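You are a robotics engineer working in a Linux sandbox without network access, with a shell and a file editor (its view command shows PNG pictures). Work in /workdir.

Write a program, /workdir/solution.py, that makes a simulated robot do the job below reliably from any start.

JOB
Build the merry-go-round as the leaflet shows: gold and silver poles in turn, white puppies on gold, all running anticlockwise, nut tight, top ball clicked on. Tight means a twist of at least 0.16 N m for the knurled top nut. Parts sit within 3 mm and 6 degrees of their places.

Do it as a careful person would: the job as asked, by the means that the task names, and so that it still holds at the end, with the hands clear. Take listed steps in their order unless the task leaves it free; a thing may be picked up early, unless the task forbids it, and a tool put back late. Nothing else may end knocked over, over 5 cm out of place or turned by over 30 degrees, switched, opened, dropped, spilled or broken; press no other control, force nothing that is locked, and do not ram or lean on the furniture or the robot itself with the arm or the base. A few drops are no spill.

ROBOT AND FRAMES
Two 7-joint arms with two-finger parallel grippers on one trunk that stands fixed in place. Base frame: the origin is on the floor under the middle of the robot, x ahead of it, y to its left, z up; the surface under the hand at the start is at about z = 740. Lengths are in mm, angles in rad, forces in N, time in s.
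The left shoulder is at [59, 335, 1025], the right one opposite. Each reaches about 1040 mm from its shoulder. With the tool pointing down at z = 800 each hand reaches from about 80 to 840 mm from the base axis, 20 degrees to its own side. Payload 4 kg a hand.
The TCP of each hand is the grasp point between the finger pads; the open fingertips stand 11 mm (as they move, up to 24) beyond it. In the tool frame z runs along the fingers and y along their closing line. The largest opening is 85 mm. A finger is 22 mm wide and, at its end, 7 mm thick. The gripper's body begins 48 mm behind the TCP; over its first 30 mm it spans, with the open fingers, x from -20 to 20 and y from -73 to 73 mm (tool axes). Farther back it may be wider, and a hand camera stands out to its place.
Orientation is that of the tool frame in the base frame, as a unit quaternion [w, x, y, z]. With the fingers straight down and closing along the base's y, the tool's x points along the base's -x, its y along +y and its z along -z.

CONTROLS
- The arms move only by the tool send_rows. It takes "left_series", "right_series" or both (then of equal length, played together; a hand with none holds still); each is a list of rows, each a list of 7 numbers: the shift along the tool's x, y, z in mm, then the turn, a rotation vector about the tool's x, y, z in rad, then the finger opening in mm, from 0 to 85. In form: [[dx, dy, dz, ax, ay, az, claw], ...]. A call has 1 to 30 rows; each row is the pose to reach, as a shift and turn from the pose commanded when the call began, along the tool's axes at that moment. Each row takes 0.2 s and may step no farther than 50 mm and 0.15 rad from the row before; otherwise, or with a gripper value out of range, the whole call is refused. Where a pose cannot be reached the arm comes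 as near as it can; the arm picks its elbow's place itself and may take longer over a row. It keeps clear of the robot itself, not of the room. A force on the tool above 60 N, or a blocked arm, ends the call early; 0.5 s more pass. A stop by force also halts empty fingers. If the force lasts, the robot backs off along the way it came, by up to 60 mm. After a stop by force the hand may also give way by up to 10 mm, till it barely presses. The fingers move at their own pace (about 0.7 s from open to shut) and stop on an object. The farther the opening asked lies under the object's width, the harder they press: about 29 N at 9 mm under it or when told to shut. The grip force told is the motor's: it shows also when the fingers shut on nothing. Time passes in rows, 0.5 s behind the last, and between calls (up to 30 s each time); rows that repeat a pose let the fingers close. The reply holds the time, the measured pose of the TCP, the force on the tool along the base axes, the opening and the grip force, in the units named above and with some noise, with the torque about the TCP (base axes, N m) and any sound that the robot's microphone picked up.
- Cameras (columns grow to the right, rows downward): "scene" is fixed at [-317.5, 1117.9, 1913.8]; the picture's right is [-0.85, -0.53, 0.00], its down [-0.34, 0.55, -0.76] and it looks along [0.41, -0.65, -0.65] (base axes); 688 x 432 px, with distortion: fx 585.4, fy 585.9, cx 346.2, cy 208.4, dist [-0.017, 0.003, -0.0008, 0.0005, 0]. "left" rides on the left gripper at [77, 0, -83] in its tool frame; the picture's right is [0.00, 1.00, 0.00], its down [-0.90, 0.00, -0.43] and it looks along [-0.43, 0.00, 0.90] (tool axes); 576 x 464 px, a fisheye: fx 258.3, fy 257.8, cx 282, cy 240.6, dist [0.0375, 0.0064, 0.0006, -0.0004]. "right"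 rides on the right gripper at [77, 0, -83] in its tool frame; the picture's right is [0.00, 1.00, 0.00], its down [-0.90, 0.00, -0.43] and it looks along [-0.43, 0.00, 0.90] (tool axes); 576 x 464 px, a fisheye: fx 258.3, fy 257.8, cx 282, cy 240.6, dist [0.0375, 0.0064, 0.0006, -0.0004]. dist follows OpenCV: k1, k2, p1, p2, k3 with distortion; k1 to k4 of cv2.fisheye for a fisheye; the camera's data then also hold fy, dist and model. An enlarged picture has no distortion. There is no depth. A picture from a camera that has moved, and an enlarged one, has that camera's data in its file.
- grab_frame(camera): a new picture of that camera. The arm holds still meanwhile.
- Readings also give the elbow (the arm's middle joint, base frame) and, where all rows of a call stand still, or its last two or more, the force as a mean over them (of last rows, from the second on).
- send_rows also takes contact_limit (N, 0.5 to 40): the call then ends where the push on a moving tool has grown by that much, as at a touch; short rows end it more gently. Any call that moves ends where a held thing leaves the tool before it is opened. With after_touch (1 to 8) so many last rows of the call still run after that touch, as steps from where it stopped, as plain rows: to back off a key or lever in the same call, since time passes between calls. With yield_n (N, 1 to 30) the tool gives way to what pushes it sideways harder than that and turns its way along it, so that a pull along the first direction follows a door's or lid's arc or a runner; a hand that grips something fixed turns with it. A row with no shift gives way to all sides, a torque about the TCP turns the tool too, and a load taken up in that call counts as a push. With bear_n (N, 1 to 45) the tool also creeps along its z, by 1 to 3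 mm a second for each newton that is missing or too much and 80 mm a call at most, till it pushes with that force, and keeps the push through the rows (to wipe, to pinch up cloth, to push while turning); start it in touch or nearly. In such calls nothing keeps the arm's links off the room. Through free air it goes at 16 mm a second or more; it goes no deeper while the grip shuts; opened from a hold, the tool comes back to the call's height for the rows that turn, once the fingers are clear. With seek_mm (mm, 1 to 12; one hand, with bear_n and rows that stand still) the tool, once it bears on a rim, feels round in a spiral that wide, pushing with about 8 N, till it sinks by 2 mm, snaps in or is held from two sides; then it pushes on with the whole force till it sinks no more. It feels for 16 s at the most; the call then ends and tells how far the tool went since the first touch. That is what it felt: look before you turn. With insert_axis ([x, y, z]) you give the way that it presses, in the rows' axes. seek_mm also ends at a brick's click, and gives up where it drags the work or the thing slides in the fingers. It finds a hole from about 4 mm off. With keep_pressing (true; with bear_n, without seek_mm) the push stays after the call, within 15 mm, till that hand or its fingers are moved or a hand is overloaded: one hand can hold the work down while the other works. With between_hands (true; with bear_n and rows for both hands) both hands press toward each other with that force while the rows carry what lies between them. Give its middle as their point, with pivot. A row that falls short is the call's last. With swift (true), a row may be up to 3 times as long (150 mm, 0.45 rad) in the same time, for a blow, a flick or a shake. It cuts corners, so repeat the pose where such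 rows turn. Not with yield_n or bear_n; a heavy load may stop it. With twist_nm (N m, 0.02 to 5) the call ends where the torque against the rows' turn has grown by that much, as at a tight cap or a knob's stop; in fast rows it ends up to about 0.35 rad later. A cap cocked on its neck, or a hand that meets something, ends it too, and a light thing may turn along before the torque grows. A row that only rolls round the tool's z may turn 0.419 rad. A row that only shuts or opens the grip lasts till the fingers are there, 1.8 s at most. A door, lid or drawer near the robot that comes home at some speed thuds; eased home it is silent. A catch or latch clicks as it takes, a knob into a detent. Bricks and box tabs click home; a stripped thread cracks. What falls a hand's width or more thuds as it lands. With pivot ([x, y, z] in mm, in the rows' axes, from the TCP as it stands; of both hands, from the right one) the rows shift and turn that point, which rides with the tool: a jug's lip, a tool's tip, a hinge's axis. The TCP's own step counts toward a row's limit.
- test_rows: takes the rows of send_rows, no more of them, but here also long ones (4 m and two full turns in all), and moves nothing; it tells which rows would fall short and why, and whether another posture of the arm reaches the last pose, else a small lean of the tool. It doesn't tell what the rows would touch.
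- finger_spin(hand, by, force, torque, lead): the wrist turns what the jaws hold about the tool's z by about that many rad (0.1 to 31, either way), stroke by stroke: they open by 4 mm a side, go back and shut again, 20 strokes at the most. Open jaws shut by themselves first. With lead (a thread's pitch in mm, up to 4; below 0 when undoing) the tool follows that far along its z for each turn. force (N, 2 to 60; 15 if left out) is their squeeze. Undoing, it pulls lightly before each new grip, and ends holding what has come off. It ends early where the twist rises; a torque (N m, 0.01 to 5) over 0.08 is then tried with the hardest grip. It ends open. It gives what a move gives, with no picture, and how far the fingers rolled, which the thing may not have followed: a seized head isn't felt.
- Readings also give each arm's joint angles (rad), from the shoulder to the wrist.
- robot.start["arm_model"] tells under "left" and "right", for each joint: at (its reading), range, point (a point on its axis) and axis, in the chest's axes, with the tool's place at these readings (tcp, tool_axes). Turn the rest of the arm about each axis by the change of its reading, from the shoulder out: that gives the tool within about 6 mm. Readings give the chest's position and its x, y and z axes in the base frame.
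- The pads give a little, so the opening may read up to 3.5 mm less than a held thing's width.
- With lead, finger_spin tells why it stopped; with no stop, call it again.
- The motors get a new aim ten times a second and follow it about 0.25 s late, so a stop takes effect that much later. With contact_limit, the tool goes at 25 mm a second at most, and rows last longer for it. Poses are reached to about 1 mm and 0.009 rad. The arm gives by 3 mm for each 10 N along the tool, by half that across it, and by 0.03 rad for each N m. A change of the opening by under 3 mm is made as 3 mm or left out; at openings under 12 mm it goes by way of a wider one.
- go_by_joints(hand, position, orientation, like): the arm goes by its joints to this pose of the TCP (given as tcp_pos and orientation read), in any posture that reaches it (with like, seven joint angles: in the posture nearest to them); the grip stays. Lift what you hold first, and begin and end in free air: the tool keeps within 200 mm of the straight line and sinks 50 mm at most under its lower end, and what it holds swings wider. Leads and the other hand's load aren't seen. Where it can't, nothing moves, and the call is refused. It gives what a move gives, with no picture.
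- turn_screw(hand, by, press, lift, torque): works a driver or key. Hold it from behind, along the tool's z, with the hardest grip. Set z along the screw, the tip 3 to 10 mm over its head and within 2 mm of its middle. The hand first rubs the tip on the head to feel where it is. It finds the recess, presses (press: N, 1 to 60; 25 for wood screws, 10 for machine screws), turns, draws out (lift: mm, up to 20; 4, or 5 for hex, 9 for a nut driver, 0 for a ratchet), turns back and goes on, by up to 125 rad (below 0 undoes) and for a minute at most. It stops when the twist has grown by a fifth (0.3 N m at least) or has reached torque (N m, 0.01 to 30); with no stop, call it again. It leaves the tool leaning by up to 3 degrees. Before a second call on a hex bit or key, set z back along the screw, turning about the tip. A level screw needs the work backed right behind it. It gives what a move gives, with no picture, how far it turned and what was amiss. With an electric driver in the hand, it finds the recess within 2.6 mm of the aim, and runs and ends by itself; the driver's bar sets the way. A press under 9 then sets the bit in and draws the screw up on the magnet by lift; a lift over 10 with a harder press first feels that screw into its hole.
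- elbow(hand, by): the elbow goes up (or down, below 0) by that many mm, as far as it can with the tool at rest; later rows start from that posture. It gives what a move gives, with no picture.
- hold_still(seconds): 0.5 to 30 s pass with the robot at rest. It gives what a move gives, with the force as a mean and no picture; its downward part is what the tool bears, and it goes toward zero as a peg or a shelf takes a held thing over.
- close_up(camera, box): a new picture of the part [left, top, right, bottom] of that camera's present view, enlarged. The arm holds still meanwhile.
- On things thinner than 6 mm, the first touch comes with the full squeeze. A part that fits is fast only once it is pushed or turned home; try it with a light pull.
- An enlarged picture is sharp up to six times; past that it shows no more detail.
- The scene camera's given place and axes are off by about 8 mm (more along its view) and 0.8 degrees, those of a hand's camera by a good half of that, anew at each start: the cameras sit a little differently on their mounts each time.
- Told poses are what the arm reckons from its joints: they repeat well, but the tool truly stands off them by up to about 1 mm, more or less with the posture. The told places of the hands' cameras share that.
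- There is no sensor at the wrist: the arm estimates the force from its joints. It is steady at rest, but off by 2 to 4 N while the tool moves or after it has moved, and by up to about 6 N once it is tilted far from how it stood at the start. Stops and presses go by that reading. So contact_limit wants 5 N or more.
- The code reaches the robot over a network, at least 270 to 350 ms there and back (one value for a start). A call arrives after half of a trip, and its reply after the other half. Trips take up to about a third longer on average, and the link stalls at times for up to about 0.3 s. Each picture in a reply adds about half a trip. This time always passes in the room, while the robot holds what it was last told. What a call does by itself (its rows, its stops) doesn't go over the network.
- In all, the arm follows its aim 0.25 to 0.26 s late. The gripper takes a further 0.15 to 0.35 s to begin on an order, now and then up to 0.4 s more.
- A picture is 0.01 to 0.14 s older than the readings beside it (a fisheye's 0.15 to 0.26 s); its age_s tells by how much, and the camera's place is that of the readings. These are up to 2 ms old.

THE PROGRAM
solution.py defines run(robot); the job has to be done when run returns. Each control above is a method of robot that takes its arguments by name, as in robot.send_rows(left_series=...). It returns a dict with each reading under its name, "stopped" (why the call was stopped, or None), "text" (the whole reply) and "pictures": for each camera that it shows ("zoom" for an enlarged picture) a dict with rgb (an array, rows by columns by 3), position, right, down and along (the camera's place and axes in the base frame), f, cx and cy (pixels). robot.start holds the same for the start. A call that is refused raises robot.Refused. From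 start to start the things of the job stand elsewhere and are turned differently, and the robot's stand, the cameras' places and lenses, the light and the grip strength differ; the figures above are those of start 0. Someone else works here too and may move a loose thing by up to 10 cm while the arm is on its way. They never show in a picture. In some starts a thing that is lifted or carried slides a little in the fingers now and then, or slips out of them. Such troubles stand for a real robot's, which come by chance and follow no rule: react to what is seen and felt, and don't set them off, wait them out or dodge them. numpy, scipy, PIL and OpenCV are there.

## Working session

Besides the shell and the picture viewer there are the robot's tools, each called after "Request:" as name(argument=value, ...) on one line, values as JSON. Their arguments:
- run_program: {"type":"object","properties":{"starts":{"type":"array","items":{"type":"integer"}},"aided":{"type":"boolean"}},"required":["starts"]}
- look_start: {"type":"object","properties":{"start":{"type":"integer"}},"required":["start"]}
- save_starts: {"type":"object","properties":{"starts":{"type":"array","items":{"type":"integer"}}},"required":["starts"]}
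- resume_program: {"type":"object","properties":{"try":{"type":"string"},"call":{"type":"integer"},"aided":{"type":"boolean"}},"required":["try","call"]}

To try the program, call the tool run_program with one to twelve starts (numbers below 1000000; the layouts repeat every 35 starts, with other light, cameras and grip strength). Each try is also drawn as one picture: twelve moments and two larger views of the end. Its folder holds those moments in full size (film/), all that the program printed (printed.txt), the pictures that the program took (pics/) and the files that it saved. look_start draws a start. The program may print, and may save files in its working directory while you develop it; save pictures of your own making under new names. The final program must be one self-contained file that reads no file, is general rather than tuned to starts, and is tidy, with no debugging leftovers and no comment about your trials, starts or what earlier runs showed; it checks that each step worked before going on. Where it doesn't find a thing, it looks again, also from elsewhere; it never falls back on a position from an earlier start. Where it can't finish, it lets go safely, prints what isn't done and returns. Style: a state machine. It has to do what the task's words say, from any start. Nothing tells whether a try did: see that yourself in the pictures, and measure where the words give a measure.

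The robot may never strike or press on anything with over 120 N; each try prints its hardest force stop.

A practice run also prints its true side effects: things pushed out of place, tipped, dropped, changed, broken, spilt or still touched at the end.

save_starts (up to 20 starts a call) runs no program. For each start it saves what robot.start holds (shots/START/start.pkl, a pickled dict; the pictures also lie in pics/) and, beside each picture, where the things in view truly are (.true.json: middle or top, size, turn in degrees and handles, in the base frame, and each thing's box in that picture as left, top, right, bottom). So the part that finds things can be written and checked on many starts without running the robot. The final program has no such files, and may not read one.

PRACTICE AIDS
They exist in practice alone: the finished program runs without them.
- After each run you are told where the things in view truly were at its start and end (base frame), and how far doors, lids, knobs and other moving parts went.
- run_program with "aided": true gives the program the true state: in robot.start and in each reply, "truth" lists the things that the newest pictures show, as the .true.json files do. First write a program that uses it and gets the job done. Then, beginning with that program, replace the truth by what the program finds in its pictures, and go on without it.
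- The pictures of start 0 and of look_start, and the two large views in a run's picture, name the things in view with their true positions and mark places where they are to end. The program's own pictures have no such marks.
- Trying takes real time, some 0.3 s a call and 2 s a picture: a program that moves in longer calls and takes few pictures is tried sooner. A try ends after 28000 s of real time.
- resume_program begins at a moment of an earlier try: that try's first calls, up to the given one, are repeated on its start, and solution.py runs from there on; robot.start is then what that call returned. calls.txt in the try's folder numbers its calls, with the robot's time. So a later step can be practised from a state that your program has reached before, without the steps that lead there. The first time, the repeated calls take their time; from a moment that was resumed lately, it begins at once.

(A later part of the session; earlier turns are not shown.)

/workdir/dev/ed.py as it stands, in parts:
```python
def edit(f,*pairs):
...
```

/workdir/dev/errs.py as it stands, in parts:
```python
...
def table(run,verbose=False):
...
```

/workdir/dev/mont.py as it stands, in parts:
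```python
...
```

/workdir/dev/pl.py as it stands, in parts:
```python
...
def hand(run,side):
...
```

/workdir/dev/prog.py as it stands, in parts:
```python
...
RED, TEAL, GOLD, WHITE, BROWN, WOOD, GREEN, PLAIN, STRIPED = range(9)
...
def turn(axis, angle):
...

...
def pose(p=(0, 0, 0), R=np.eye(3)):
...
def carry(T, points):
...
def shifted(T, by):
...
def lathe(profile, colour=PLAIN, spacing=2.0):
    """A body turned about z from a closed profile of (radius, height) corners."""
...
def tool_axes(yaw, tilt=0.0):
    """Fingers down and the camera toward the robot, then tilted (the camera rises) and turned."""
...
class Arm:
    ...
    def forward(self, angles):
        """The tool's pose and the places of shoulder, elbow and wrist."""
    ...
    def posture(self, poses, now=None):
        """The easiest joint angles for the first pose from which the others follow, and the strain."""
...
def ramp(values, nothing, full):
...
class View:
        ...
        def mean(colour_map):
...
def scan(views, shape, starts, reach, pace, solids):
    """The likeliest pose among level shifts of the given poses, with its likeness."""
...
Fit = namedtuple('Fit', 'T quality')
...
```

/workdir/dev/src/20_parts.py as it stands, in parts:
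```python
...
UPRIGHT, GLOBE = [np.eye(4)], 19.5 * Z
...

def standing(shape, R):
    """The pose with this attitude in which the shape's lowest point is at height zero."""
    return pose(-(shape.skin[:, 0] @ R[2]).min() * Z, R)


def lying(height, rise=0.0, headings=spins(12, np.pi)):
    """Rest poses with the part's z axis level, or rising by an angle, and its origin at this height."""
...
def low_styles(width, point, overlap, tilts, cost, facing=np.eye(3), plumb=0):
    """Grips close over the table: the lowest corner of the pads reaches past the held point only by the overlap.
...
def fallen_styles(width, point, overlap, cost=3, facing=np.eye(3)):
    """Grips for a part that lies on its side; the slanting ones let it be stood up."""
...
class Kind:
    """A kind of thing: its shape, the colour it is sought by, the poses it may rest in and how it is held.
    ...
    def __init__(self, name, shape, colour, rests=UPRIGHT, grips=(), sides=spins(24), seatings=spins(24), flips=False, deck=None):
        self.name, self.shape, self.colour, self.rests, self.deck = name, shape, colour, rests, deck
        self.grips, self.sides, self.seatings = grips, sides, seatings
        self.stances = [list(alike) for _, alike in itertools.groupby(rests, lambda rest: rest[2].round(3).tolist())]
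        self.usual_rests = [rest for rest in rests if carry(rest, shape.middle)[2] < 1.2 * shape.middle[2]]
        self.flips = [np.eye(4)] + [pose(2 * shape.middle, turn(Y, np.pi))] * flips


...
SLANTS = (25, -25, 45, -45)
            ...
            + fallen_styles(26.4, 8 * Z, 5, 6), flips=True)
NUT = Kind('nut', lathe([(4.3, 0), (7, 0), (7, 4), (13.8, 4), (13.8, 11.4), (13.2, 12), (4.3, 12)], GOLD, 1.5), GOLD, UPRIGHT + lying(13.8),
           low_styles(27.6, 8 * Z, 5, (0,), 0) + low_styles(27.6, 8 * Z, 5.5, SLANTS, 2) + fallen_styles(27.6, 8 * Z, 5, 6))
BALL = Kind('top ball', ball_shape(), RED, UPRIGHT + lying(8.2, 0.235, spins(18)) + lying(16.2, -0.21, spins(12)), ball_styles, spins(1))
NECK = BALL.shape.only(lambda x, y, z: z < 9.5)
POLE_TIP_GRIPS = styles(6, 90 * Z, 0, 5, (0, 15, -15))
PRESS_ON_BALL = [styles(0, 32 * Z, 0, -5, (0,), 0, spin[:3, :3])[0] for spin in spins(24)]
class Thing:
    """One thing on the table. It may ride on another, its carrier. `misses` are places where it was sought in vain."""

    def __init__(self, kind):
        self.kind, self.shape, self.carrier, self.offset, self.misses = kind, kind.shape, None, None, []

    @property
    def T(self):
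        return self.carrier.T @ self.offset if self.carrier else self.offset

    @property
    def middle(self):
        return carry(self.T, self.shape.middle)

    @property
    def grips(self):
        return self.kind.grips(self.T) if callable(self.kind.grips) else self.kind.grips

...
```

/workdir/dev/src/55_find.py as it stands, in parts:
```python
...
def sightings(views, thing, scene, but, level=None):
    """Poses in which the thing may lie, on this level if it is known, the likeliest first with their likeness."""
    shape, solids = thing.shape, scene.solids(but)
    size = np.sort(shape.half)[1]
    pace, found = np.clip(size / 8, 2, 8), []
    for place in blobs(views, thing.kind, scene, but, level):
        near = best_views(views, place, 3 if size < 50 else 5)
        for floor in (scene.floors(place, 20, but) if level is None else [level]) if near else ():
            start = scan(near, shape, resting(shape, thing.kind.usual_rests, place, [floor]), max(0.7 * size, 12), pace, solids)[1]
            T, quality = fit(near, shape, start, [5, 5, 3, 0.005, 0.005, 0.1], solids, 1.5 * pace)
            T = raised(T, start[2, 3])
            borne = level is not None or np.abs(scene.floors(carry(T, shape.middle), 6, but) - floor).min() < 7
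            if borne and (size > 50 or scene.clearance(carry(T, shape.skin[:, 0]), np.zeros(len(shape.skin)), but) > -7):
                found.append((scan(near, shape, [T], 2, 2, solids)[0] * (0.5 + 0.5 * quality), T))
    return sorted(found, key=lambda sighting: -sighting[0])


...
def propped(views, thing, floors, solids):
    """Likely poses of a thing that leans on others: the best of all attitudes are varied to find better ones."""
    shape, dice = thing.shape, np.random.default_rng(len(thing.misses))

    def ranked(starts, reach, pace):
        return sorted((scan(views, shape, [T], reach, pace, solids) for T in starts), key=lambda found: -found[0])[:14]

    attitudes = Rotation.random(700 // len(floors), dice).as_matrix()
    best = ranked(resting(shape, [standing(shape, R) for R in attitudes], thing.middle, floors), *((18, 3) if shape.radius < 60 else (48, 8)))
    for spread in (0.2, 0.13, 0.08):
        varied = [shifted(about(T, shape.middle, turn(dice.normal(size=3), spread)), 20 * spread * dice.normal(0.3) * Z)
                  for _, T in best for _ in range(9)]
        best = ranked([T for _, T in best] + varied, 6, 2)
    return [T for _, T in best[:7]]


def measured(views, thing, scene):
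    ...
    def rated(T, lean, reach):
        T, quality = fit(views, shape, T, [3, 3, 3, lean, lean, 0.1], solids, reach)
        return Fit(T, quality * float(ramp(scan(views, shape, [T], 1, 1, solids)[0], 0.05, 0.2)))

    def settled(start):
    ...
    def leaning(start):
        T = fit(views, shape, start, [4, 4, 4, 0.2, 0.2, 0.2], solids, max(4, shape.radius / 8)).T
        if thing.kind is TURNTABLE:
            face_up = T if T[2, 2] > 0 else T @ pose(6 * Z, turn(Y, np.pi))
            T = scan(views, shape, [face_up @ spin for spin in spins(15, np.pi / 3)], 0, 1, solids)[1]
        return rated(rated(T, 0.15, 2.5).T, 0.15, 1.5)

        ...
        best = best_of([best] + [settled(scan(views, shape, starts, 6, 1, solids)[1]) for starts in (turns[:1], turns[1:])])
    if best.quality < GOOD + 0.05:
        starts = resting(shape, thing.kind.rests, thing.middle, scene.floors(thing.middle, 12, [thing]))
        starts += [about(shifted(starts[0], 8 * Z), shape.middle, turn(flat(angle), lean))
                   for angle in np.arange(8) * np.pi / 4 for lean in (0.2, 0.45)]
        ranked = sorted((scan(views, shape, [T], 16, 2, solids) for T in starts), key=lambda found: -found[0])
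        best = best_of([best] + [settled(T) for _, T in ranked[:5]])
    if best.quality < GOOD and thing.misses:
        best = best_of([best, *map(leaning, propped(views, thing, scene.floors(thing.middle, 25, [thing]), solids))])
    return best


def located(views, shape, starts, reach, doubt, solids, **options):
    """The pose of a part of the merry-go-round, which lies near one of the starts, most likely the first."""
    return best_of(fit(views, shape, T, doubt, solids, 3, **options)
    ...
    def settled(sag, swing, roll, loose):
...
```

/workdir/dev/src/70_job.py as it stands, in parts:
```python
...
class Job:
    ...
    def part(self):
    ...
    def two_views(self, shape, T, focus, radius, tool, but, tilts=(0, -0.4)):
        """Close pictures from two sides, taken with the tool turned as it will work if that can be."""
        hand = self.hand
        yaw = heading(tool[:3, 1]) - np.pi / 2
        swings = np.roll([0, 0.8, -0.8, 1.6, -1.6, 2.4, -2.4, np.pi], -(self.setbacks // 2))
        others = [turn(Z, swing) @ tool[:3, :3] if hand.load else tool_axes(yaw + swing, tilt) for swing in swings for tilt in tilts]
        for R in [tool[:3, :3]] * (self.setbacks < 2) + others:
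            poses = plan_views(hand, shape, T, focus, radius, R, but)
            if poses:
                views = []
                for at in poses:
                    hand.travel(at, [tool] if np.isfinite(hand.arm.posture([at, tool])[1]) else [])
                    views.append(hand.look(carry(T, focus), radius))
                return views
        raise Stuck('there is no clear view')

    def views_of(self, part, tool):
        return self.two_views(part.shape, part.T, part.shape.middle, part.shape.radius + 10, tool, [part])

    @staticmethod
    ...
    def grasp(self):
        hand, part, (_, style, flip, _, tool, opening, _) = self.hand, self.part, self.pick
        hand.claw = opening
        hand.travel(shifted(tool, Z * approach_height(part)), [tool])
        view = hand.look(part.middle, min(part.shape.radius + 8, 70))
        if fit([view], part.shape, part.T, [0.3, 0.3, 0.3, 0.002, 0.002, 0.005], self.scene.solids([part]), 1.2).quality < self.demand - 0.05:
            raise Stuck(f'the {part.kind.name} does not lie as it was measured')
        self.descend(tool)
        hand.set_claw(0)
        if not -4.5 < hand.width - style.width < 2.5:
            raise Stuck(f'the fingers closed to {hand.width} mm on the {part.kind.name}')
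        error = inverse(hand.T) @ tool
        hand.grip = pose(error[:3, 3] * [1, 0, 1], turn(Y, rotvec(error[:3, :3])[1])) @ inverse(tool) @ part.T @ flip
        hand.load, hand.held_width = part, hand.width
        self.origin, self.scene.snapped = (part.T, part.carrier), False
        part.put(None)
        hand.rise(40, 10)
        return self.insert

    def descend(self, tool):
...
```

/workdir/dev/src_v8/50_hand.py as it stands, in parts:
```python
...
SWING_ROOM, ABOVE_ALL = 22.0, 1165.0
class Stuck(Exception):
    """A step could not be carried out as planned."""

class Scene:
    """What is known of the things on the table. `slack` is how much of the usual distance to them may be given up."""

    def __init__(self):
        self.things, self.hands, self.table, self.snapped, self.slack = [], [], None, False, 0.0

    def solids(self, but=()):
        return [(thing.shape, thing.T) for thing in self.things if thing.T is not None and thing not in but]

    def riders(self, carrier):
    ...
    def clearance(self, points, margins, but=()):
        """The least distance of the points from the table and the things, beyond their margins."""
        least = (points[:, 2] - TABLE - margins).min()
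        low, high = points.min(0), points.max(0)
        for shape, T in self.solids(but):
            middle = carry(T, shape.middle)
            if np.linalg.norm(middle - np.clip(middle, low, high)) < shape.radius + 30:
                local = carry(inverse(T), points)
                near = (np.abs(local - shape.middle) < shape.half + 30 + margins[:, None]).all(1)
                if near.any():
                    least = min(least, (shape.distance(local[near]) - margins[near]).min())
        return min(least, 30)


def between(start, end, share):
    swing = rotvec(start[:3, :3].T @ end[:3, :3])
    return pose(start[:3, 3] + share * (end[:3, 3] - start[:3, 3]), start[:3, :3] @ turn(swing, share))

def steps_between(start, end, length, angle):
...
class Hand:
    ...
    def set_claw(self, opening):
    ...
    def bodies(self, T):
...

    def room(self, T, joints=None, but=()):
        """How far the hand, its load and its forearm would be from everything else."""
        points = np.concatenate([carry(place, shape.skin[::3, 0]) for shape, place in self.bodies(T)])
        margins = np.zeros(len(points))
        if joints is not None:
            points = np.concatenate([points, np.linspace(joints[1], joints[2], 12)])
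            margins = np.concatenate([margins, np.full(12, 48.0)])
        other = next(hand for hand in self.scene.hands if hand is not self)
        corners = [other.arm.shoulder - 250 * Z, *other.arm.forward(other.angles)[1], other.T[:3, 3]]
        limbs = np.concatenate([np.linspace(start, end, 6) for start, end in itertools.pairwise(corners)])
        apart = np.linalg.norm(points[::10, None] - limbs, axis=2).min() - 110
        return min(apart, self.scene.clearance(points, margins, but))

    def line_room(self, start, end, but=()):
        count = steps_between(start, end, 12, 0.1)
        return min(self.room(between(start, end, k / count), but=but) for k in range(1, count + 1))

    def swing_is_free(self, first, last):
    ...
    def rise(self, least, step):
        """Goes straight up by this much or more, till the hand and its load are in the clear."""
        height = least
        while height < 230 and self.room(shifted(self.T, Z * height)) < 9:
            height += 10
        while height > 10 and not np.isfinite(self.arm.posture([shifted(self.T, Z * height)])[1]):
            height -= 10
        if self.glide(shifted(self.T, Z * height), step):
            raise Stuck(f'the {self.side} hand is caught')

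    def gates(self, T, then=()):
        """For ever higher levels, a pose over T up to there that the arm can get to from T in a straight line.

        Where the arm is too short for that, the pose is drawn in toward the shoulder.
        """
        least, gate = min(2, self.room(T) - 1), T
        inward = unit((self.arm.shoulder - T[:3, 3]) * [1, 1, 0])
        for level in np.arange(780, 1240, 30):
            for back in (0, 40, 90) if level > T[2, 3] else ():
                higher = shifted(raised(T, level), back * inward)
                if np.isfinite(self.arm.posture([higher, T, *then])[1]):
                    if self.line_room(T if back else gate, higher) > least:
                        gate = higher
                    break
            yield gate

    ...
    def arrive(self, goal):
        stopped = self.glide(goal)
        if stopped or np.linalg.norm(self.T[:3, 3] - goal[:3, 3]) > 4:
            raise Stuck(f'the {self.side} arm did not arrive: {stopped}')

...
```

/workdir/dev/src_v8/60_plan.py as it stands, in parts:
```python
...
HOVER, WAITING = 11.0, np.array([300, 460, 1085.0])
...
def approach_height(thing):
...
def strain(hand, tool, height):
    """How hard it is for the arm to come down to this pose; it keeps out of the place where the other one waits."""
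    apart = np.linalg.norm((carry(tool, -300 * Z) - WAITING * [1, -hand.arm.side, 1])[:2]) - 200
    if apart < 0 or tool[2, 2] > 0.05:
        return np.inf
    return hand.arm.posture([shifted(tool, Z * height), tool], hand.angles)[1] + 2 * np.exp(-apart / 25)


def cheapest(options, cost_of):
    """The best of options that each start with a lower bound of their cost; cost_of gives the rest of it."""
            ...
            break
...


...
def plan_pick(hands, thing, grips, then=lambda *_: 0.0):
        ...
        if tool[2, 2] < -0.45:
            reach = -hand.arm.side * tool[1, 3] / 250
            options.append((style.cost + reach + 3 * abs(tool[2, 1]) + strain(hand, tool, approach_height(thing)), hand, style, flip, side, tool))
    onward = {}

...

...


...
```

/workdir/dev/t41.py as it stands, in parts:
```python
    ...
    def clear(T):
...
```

View /workdir/dev/m1.png

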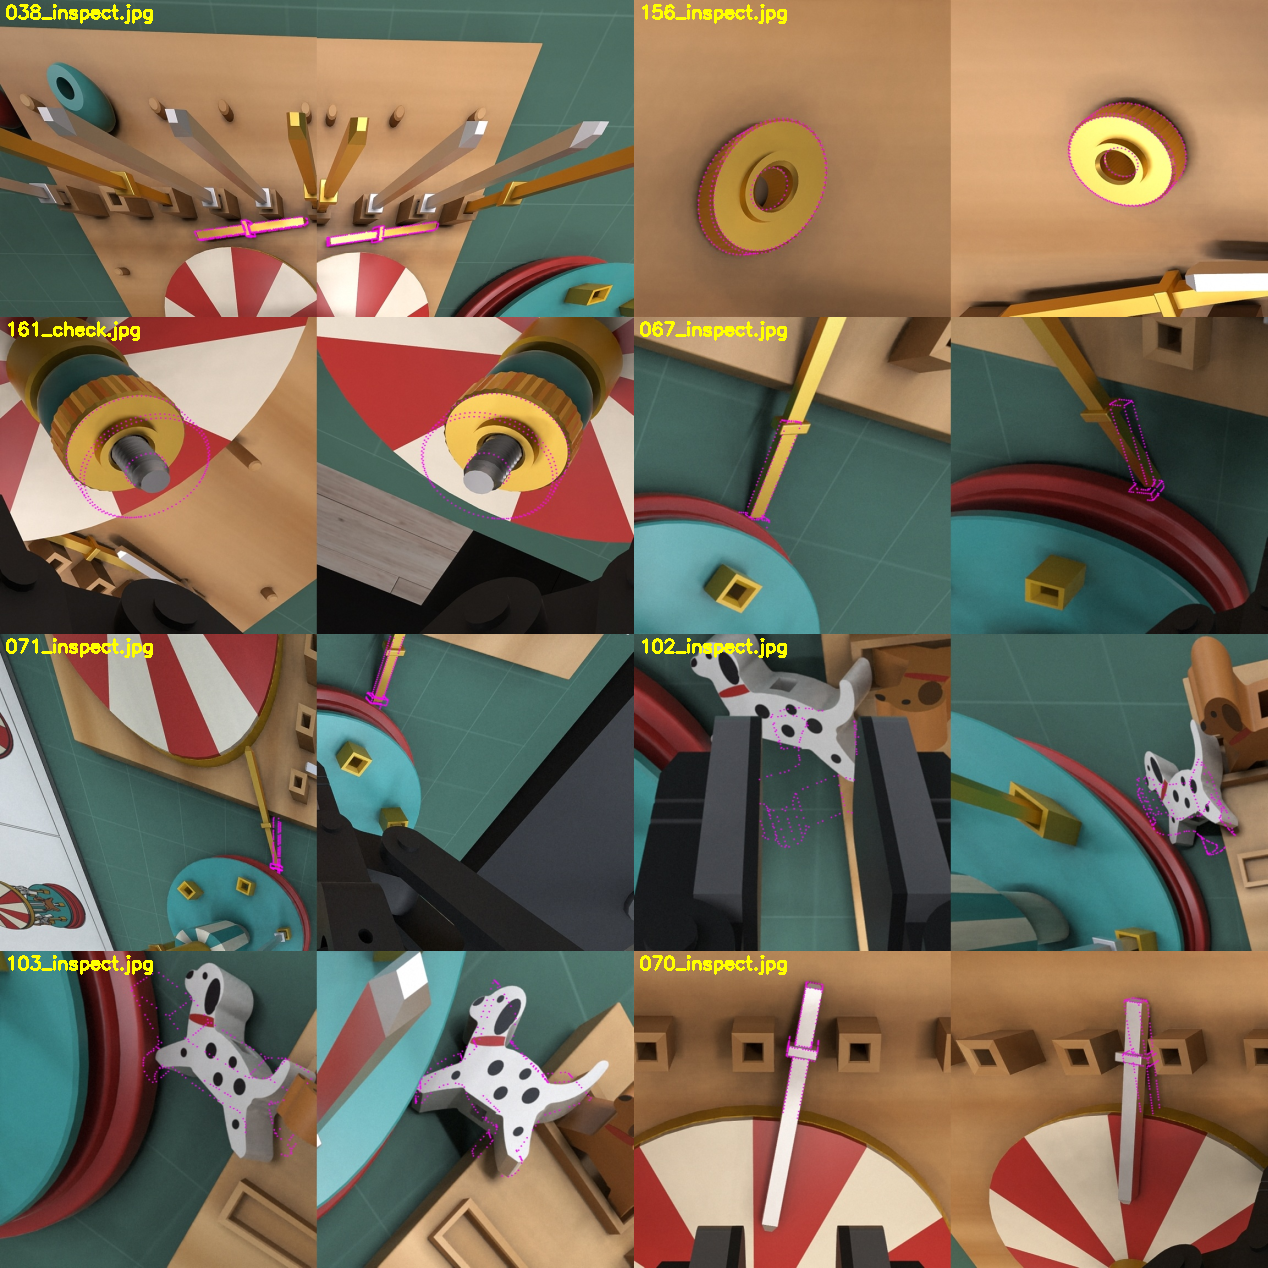

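```bash
cd /workdir; R=runs/044_start; python3 dev/mont.py dev/m1.png 2 0.55 ${R}12/fits/112_*.jpg ${R}12/fits/120_*.jpg ${R}79/fits/068_*.jpg ${R}79/fits/081_*.jpg ${R}12/fits/044_*.jpg ${R}77/fits/009_*.jpg; grep -E 'meas#(111|112|114|120)|fit#113' ${R}12/log.txt; grep -E 'meas#(67|68|71|81)\b' ${R}79/log.txt; grep -E '#(9|10|11|12|13|14) ' ${R}77/log.txt
```

```text
   meas#111 q=0.82 at [269.8 320.  769.3] d=[-8.1 16.  -9.3] rot=[ 16.6 -88.7  11.1] lean=90.0 true-[-0.3 -1.2 -0.3]
   meas#112 q=0.81 at [270.3 319.5 768.9] d=[ 0.5 -0.4 -0.5] rot=[0.1 0.  0.3] lean=90.0 true-[-0.8 -0.8  0.1]
   fit#113 q=0.86 at [270.2 319.5 768.9] d=[-0.1 -0.   0. ] rot=[-0.   0.  -0.1] lean=90.0 true-[-0.7 -0.8  0.1]
   meas#114 q=0.79 at [269.3 319.4 769.6] d=[-1.  -0.1  0.7] rot=[-0.3 -0.1 -3.1] lean=90.0 true-[-0.8  0.5 -0.6]
   meas#120 q=0.87 at [265.  322.5 769. ] d=[-1.   1.3 -0.1] rot=[-0.2 -0.  -2.7] lean=90.0 true-[-0.4  0.  -0. ]
   meas#67 q=0.51 at [ 343.7 -114.2  745.4] d=[-1.7 11.2 -0.1] rot=[  5.5   4.8 175.9] lean=95.4 true-[ 11.9 -48.5  12.4]
   meas#68 q=0.85 at [ 339.9 -117.3  822. ] d=[-5.5  8.1 76.4] rot=[-22.2  77.8 -72.7] lean=48.2 true-[-27.5  65.6   5.7]
   meas#71 q=0.63 at [ 344.6 -126.2  745.7] d=[  4.6  -8.9 -76.3] rot=[ 19.2 -75.6  66.1] lean=93.7 true-[ 11.7 -37.   12.2]
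   meas#81 q=0.55 at [ 326.4 -247.5  764.7] d=[  1.9 -15.1 -41.5] rot=[ 67.7  72.3 -69.1] lean=91.0 true-[-52.8  37.5  -2.1]
   meas#9 q=0.93 at [ 498.1 -221.1  768.5] d=[-0.1 -0.5 -0.2] rot=[ 0.1  0.2 -2. ] lean=20.0 true-[-0.1  0.1 -0.5]
   fit#10 q=0.88 at [ 498.  -221.   768.5] d=[-0.1  0.1  0.1] rot=[0. 0. 0.] lean=20.0 true-[ 0.  -0.  -0.6]
   held#11 q=0.88 at [596.2  50.3 970. ] d=[-0.3  0.1  0.3] rot=[-0.1 -0.  -0. ] lean=0.4 true-[-0.2 -0.3 -0.5]
   fit#12 q=0.95 at [595.6  50.6 938.2] d=[-1.6 -0.1 -0. ] rot=[-0. -0. -0.] lean=0.0
   loc#13 q=0.94 at [595.1  52.4 937.3] d=[-2.1  1.7 -0.8] rot=[-0. -0. -0.] lean=0.0
   held#14 q=0.96 at [594.5  53.  968.9] d=[-0.  0. -0.] rot=[ 0.1 -0.  -0. ] lean=0.3 true-[ 0.5 -0.1 -0.4]
```

View /workdir/dev/m1.png

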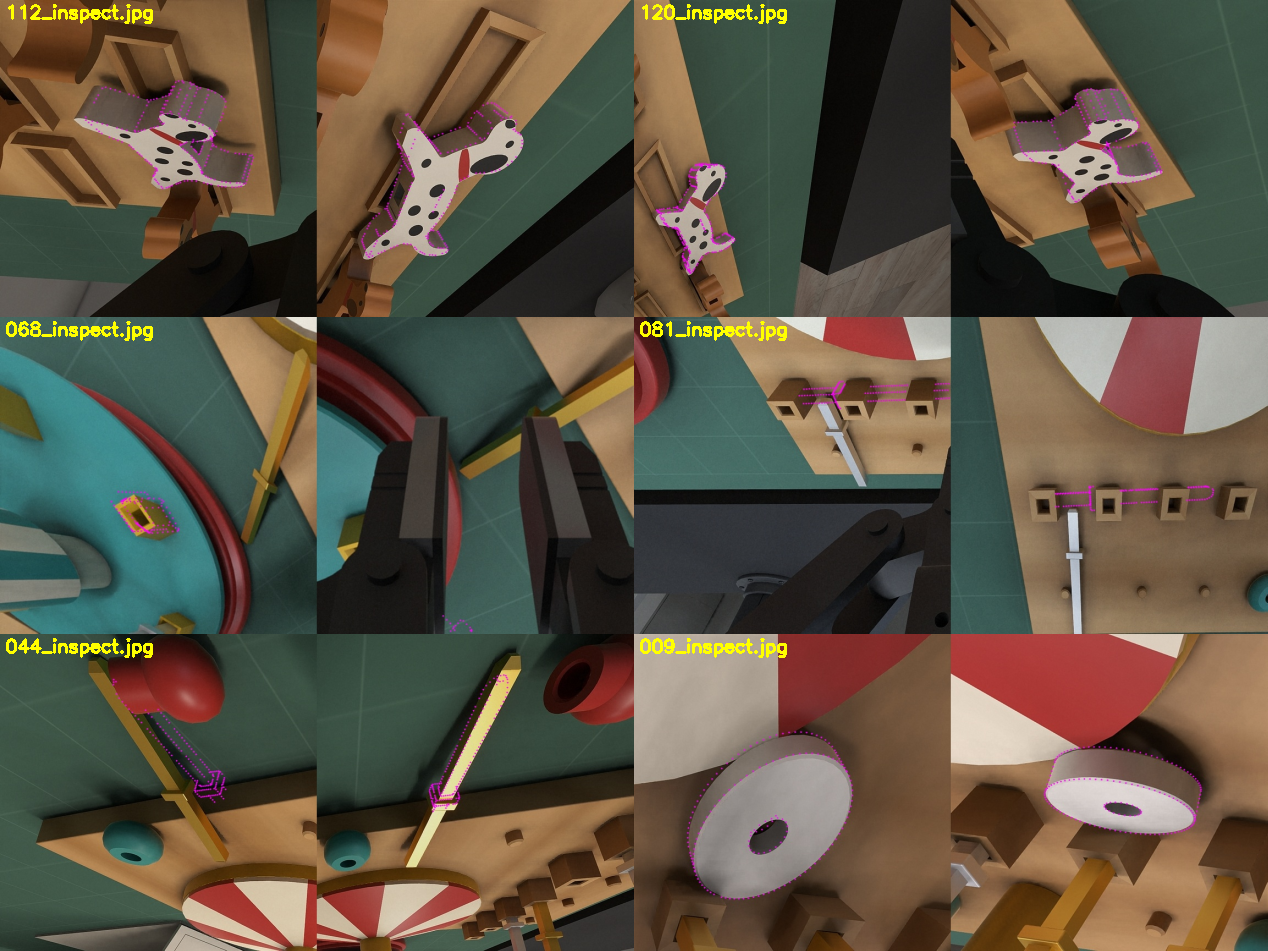

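```bash
cd /workdir/dev; grep -l "pre_" t*.py; cat $(grep -l "pre_" t*.py | tail -1)
```

```text
t35.py
"""offline: search views -> socket counting merits"""
from dv import *
import harness,prog as P,glob,os,re
for run in sys.argv[1:]:
    pres=sorted(glob.glob(run+'/pre_*.pkl'),key=lambda f:int(re.findall(r'\d+',f)[-1])); views=sorted(glob.glob(run+'/views_*.pkl'),key=lambda f:int(re.findall(r'\d+',f)[-1]))[1:]
    for p,vf in list(zip(pres,views))[:3]:
        try: job,_=harness.offline(p)
        except Exception as e: print(p,e); continue
        if job.face is not job.turntable: continue
        V,H,d=load(vf)
        for s,h in H.items(): h.lens=d['lens'][s]
        job.views=V; job.turntable.misses.append(job.turntable.middle); job.find_base(); t=job.turntable
        riders=[q for q in job.poles+job.puppies if q.rides_on(t)]; m=[]
        for spin in spins(6):
            with t.supposed(t.T@spin): m.append(sum(presence(V,q,job.scene) for q in riders))
        print(p[-24:],len(riders),np.round(m,2),flush=True)
```

```bash
cd /workdir/dev; python3 - <<'E'
from ed import *
# A, G
edit('60_plan.py',
('''    apart = np.linalg.norm((carry(tool, -300 * Z) - WAITING * [1, -hand.arm.side, 1])[:2]) - 200
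''','''    apart = np.linalg.norm((carry(tool, [0 * Z, -300 * Z]) - WAITING * [1, -hand.arm.side, 1])[:, :2], axis=1).min() - 200
'''),
('''def cheapest(''','''def distrust(thing, tool):
    """What it costs to grip in a way like those that have failed."""
    likeness = sum(np.exp(-np.linalg.norm((tool - T)[:3, 3]) / 25) * ([0, 4, 3] @ (tool[:3, :3] * T[:3, :3]).sum(0) ** 16) for T in thing.fumbles)
    return likeness if likeness < 16 else np.inf


def cheapest('''),
('''            reach = -hand.arm.side * tool[1, 3] / 250
            options.append((style.cost + reach + 3 * abs(tool[2, 1]) + strain(hand, tool, approach_height(thing)), hand, style, flip, side, tool))
''','''            cost = style.cost - hand.arm.side * tool[1, 3] / 250 + 3 * abs(tool[2, 1]) + distrust(thing, tool)
            options.append((cost + strain(hand, tool, approach_height(thing)), hand, style, flip, side, tool))
'''))
edit('20_parts.py',
('''    """One thing on the table. It may ride on another, its carrier. `misses` are places where it was sought in vain."""

    def __init__(self, kind):
        self.kind, self.shape, self.carrier, self.offset, self.misses = kind, kind.shape, None, None, []
''','''    """One thing on the table. It may ride on another, its carrier.

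    `misses` are places where it was sought in vain, and `fumbles` tool poses at which a grip on it failed.
    """

    def __init__(self, kind):
        self.kind, self.shape, self.carrier, self.offset = kind, kind.shape, None, None
        self.misses, self.fumbles = [], []
'''),
('''NUT = Kind('nut', lathe([(4.3, 0), (7, 0), (7, 4), (13.8, 4), (13.8, 11.4), (13.2, 12), (4.3, 12)], GOLD, 1.5), GOLD, UPRIGHT + lying(13.8),
           low_styles(27.6, 8 * Z, 5, (0,), 0) + low_styles(27.6, 8 * Z, 5.5, SLANTS, 2) + fallen_styles(27.6, 8 * Z, 5, 6))
''','''NUT = Kind('nut', lathe([(4.3, 0), (7, 0), (7, 4), (13.8, 4), (13.8, 11.4), (13.2, 12), (4.3, 12)], GOLD, 1.5), GOLD,
           UPRIGHT + lying(13.8) + [overturned(6)],
           low_styles(27.6, 8 * Z, 5, (0,), 0) + low_styles(27.6, 8 * Z, 5.5, SLANTS, 2) + fallen_styles(27.6, 8 * Z, 5, 6)
           + [style for sign in (1, -1) for style in low_styles(27.6, 8 * Z, 2, sign * np.array([120, 126]), 8, plumb=sign * 180)])
'''),
('''def standing(''','''def overturned(height):
    """A turn upside down about a level axis at this height."""
    return pose(2 * height * Z, turn(Y, np.pi))


def standing('''),
("[pose(2 * shape.middle, turn(Y, np.pi))] * flips","[overturned(shape.middle[2])] * flips"))
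# B, C
edit('50_hand.py',
('''    def room(self, T, joints=None, but=()):
        """How far the hand, its load and its forearm would be from everything else."""
        points = np.concatenate([carry(place, shape.skin[::3, 0]) for shape, place in self.bodies(T)])
        margins = np.zeros(len(points))
        if joints is not None:
            points = np.concatenate([points, np.linspace(joints[1], joints[2], 12)])
            margins = np.concatenate([margins, np.full(12, 48.0)])
        other = next(hand for hand in self.scene.hands if hand is not self)
        corners = [other.arm.shoulder - 250 * Z, *other.arm.forward(other.angles)[1], other.T[:3, 3]]
        limbs = np.concatenate([np.linspace(start, end, 6) for start, end in itertools.pairwise(corners)])
        apart = np.linalg.norm(points[::10, None] - limbs, axis=2).min() - 110
        return min(apart, self.scene.clearance(points, margins, but))

    def line_room(self, start, end, but=()):
        count = steps_between(start, end, 12, 0.1)
        return min(self.room(between(start, end, k / count), but=but) for k in range(1, count + 1))
''','''    def surface(self, T):
        return np.concatenate([carry(place, shape.skin[::3, 0]) for shape, place in self.bodies(T)])

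    def apart(self, points):
        """How far the points are from the other arm."""
        other = next(hand for hand in self.scene.hands if hand is not self)
        corners = [other.arm.shoulder - 250 * Z, *other.arm.forward(other.angles)[1], other.T[:3, 3]]
        limbs = np.concatenate([np.linspace(start, end, 6) for start, end in itertools.pairwise(corners)])
        return np.linalg.norm(points[::10, None] - limbs, axis=2).min() - 110

    def room(self, T, joints=None):
        """How far the hand, its load and its forearm would be from everything else."""
        points = self.surface(T)
        margins = np.zeros(len(points))
        if joints is not None:
            points = np.concatenate([points, np.linspace(joints[1], joints[2], 12)])
            margins = np.concatenate([margins, np.full(12, 48.0)])
        return min(self.apart(points), self.scene.clearance(points, margins))

    def line_room(self, start, end):
        count = steps_between(start, end, 12, 0.1)
        return min(self.room(between(start, end, k / count)) for k in range(1, count + 1))

    def can_hold(self, poses):
        """Whether the arm can take the first pose well apart from the other arm, and go on from it to the others."""
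        return np.isfinite(self.arm.posture(poses)[1]) and self.apart(self.surface(poses[0])) > SWING_ROOM
'''),
('''        while height > 10 and not np.isfinite(self.arm.posture([shifted(self.T, Z * height)])[1]):
''','''        while height > 10 and not self.can_hold([shifted(self.T, Z * height)]):
'''),
('''        Where the arm is too short for that, the pose is drawn in toward the shoulder.
''','''        Where the arm is too short for that or the other one is in the way, the pose is drawn in toward the shoulder.
'''),
('''for back in (0, 40, 90) if level''','''for back in (0, 40, 90, 160) if level'''),
('''                if np.isfinite(self.arm.posture([higher, T, *then])[1]):
''','''                if self.can_hold([higher, T, *then]):
'''),
("goal[:3, 3]) > 4:","goal[:3, 3]) > 7:"))
# E, F
edit('55_find.py',
('''            if borne and (size > 50 or scene.clearance(carry(T, shape.skin[:, 0]), np.zeros(len(shape.skin)), but) > -7):
                found.append((scan(near, shape, [T], 2, 2, solids)[0] * (0.5 + 0.5 * quality), T))
''','''            plausible = borne and (size > 50 or scene.gap(shape, T, but) > -7)
            found.append((scan(near, shape, [T], 2, 2, solids)[0] * (0.5 + 0.5 * quality) * (1 if plausible else 0.35), T))
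'''),
('''thing.middle, floors), *((18, 3) if shape.radius < 60 else (48, 8)))''','''thing.middle, floors), *((32, 4) if shape.radius < 60 else (48, 8)))'''),
('''        return Fit(T, quality * float(ramp(scan(views, shape, [T], 1, 1, solids)[0], 0.05, 0.2)))
''','''        shown = np.mean([likeness(view, shape, T, np.zeros((1, 3)), solids, 1)[1] for view in views])
        borne = 1 - 0.25 * ramp(abs(scene.gap(shape, T, scene.riders(thing))), 6, 9)
        return Fit(T, float(quality * borne * ramp(shown, 0.1, 0.35) * ramp(scan(views, shape, [T], 1, 1, solids)[0], 0.05, 0.2)))
'''),
("T @ pose(6 * Z, turn(Y, np.pi))","T @ overturned(3)"),
('''solids))])
    return best
''','''solids))])
    if thing.kind is NUT:
        neck_down, neck_up = sorted((best, settled(best.T @ overturned(8))), key=lambda found: found.T[2, 2], reverse=True)
        best = neck_up if neck_up.quality > neck_down.quality - 0.08 else neck_down
    return best
'''))
edit('50_hand.py',('''        return min(least, 30)
''','''        return min(least, 30)

    def gap(self, shape, T, but):
        """How far a shape with this pose is from touching anything; below zero if it would cut into something."""
        return self.clearance(carry(T, shape.skin[:, 0]), np.zeros(len(shape.skin)), but)
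'''))
# D
edit('70_job.py',
('''        others = [turn(Z, swing) @ tool[:3, :3] if hand.load else tool_axes(yaw + swing, tilt) for swing in swings for tilt in tilts]
        for R in [tool[:3, :3]] * (self.setbacks < 2) + others:
''','''        turned = [turn(Z, swing) @ tool[:3, :3] for swing in swings if hand.load]
        for R in [tool[:3, :3]] * (self.setbacks < 2) + turned + [tool_axes(yaw + swing, tilt) for swing in swings for tilt in tilts]:
'''),
('''        return self.two_views(part.shape, part.T, part.shape.middle, part.shape.radius + 10, tool, [part])
''','''        """Close pictures of a part, wider ones if it was missed; if it seems to be hidden, of its place all the same."""
        sight = part.shape, part.T, part.shape.middle, part.shape.radius + (35 if part.misses else 10), tool
        with contextlib.suppress(Unseen):
            return self.two_views(*sight, [part])
        return self.two_views(*sight, self.scene.things)
'''),
("raise Stuck('there is no clear view')","raise Unseen('there is no clear view')"),
('''        self.descend(tool)
        hand.set_claw(0)
        if not -4.5 < hand.width - style.width < 2.5:
            raise Stuck(f'the fingers closed to {hand.width} mm on the {part.kind.name}')
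''','''        part.fumbles.append(tool)
        self.descend(tool)
        hand.set_claw(0)
        if not -4.5 < hand.width - style.width < 2.5:
            raise Stuck(f'the fingers closed to {hand.width} mm on the {part.kind.name}')
        part.fumbles.clear()
'''))
edit('50_hand.py',('''class Scene:''','''class Unseen(Stuck):
    """There is no place from which the camera would see a thing well."""


class Scene:'''))
E
python3 build.py; grep -n "but=but\|line_room(.*,.*,.*)" src/*.py
R=../runs/044_start; (python3 t43.py 0 ${R}77/fits/{156,038,009}.pkl ${R}12/fits/{171,168,112}.pkl ${R}79/fits/131.pkl ${R}77/fits/153.pkl; python3 t43.py 1 ${R}79/fits/{067,068}.pkl) > /tmp/a.txt & python3 t43.py 1 ${R}79/fits/{102,103}.pkl ${R}12/fits/044.pkl ${R}80/fits/070.pkl; wait; cat /tmp/a.txt
```

```text
src/50_hand.py:174:    def line_room(self, start, end):
uns/044_start79/fits/102.pkl q 0.39 [306.4  73.3 759.3] [ 0.2   0.19 -0.96] lik 0.46 88s
uns/044_start79/fits/103.pkl q 0.83 [305.8  72.9 757.6] [-0.49  0.87  0.05] lik 0.55 69s
uns/044_start12/fits/044.pkl q 0.88 [ 421.2 -328.5  755.8] [ 0.96  0.05 -0.27] lik 0.98 55s
uns/044_start80/fits/070.pkl q 0.66 [ 499.6 -256.5  761.8] [-1.    0.05 -0.05] lik 1.05 71s
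uns/044_start77/fits/156.pkl q 0.88 [ 535.  -151.5  764.3] [-0. -0. -1.] lik 0.68 1s
uns/044_start77/fits/038.pkl q 0.95 [ 488.5 -152.6  763.8] [-1.    0.06 -0.05] lik 1.11 0s
uns/044_start77/fits/009.pkl q 0.93 [ 498.1 -221.1  768.5] [0.32 0.12 0.94] lik 0.79 0s
uns/044_start12/fits/171.pkl q 0.97 [ 408.  -152.6  761.1] [-0.  0.  1.] lik 1.22 1s
uns/044_start12/fits/168.pkl q 0.98 [ 296.5 -331.1  746. ] [-0.  0.  1.] lik 0.97 1s
uns/044_start12/fits/112.pkl q 0.81 [271.8 320.8 768.9] [-0.  1. -0.] lik 0.49 2s
uns/044_start79/fits/131.pkl q 0.81 [ 467.7 -426.1  745.3] [0. 0. 1.] lik 1.27 2s
uns/044_start77/fits/153.pkl q 0.94 [ 611.5 -330.3  745.8] [-0. -0.  1.] lik 1.07 1s
uns/044_start79/fits/067.pkl q 0.55 [ 354.7 -159.9  759. ] [-0.72  0.62  0.32] lik 0.33 62s
uns/044_start79/fits/068.pkl q 0.87 [ 340.4 -116.8  821.5] [-0.3  -0.68  0.67] lik 0.73 72s
```

```bash
cd /workdir; ls; ls dev; wc -l dev/src/*.py; ls runs | tail -5
```

```text
dev
pics
runs
shots
solution.py
start0
__pycache__
build.py
cal1.py
cal2.py
col1.py
core0.py
corr7.pkl
dims.py
dims2.py
dims3.py
dv.py
ed.py
errs.py
ev.py
exp_ball.py
exp_twist.py
eye.py
grip1.py
harness.py
lib0.py
m1.png
m2.png
mont.py
ortho0.py
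pl.py
prog.py
prog_old.py
sf.py
showlog.py
sl.py
solution_v5.py
solution_v7.py
src
src_v2
src_v3
src_v4
src_v5
src_v6
src_v7
src_v8
stub.py
stub_drop.py
summ.py
t1.py
t10.py
t11.py
t12.py
t13.py
t14.py
t15.py
t16.py
t17.py
t18.py
t19.py
t2.py
t20.py
t21.py
t22.py
t23.py
t24.py
t25.py
t26.py
t27.py
t28.py
t29.py
t3.py
t30.py
t31.py
t32.py
t33.py
t34.py
t35.py
t36.py
t37.py
t38.py
t39.py
t4.py
t40.py
t41.py
t42.py
t43.py
t44.py
t5.py
t6.py
t7.py
t8.py
t9.py
t_arm.py
t_c.py
t_show.py
    15 dev/src/00_header.py
   295 dev/src/10_geometry.py
   121 dev/src/15_arm.py
   233 dev/src/20_parts.py
   272 dev/src/30_vision.py
   304 dev/src/50_hand.py
   207 dev/src/55_find.py
   210 dev/src/60_plan.py
   750 dev/src/70_job.py
  2407 total
043_start80
044_start12
044_start77
044_start79
044_start80
```

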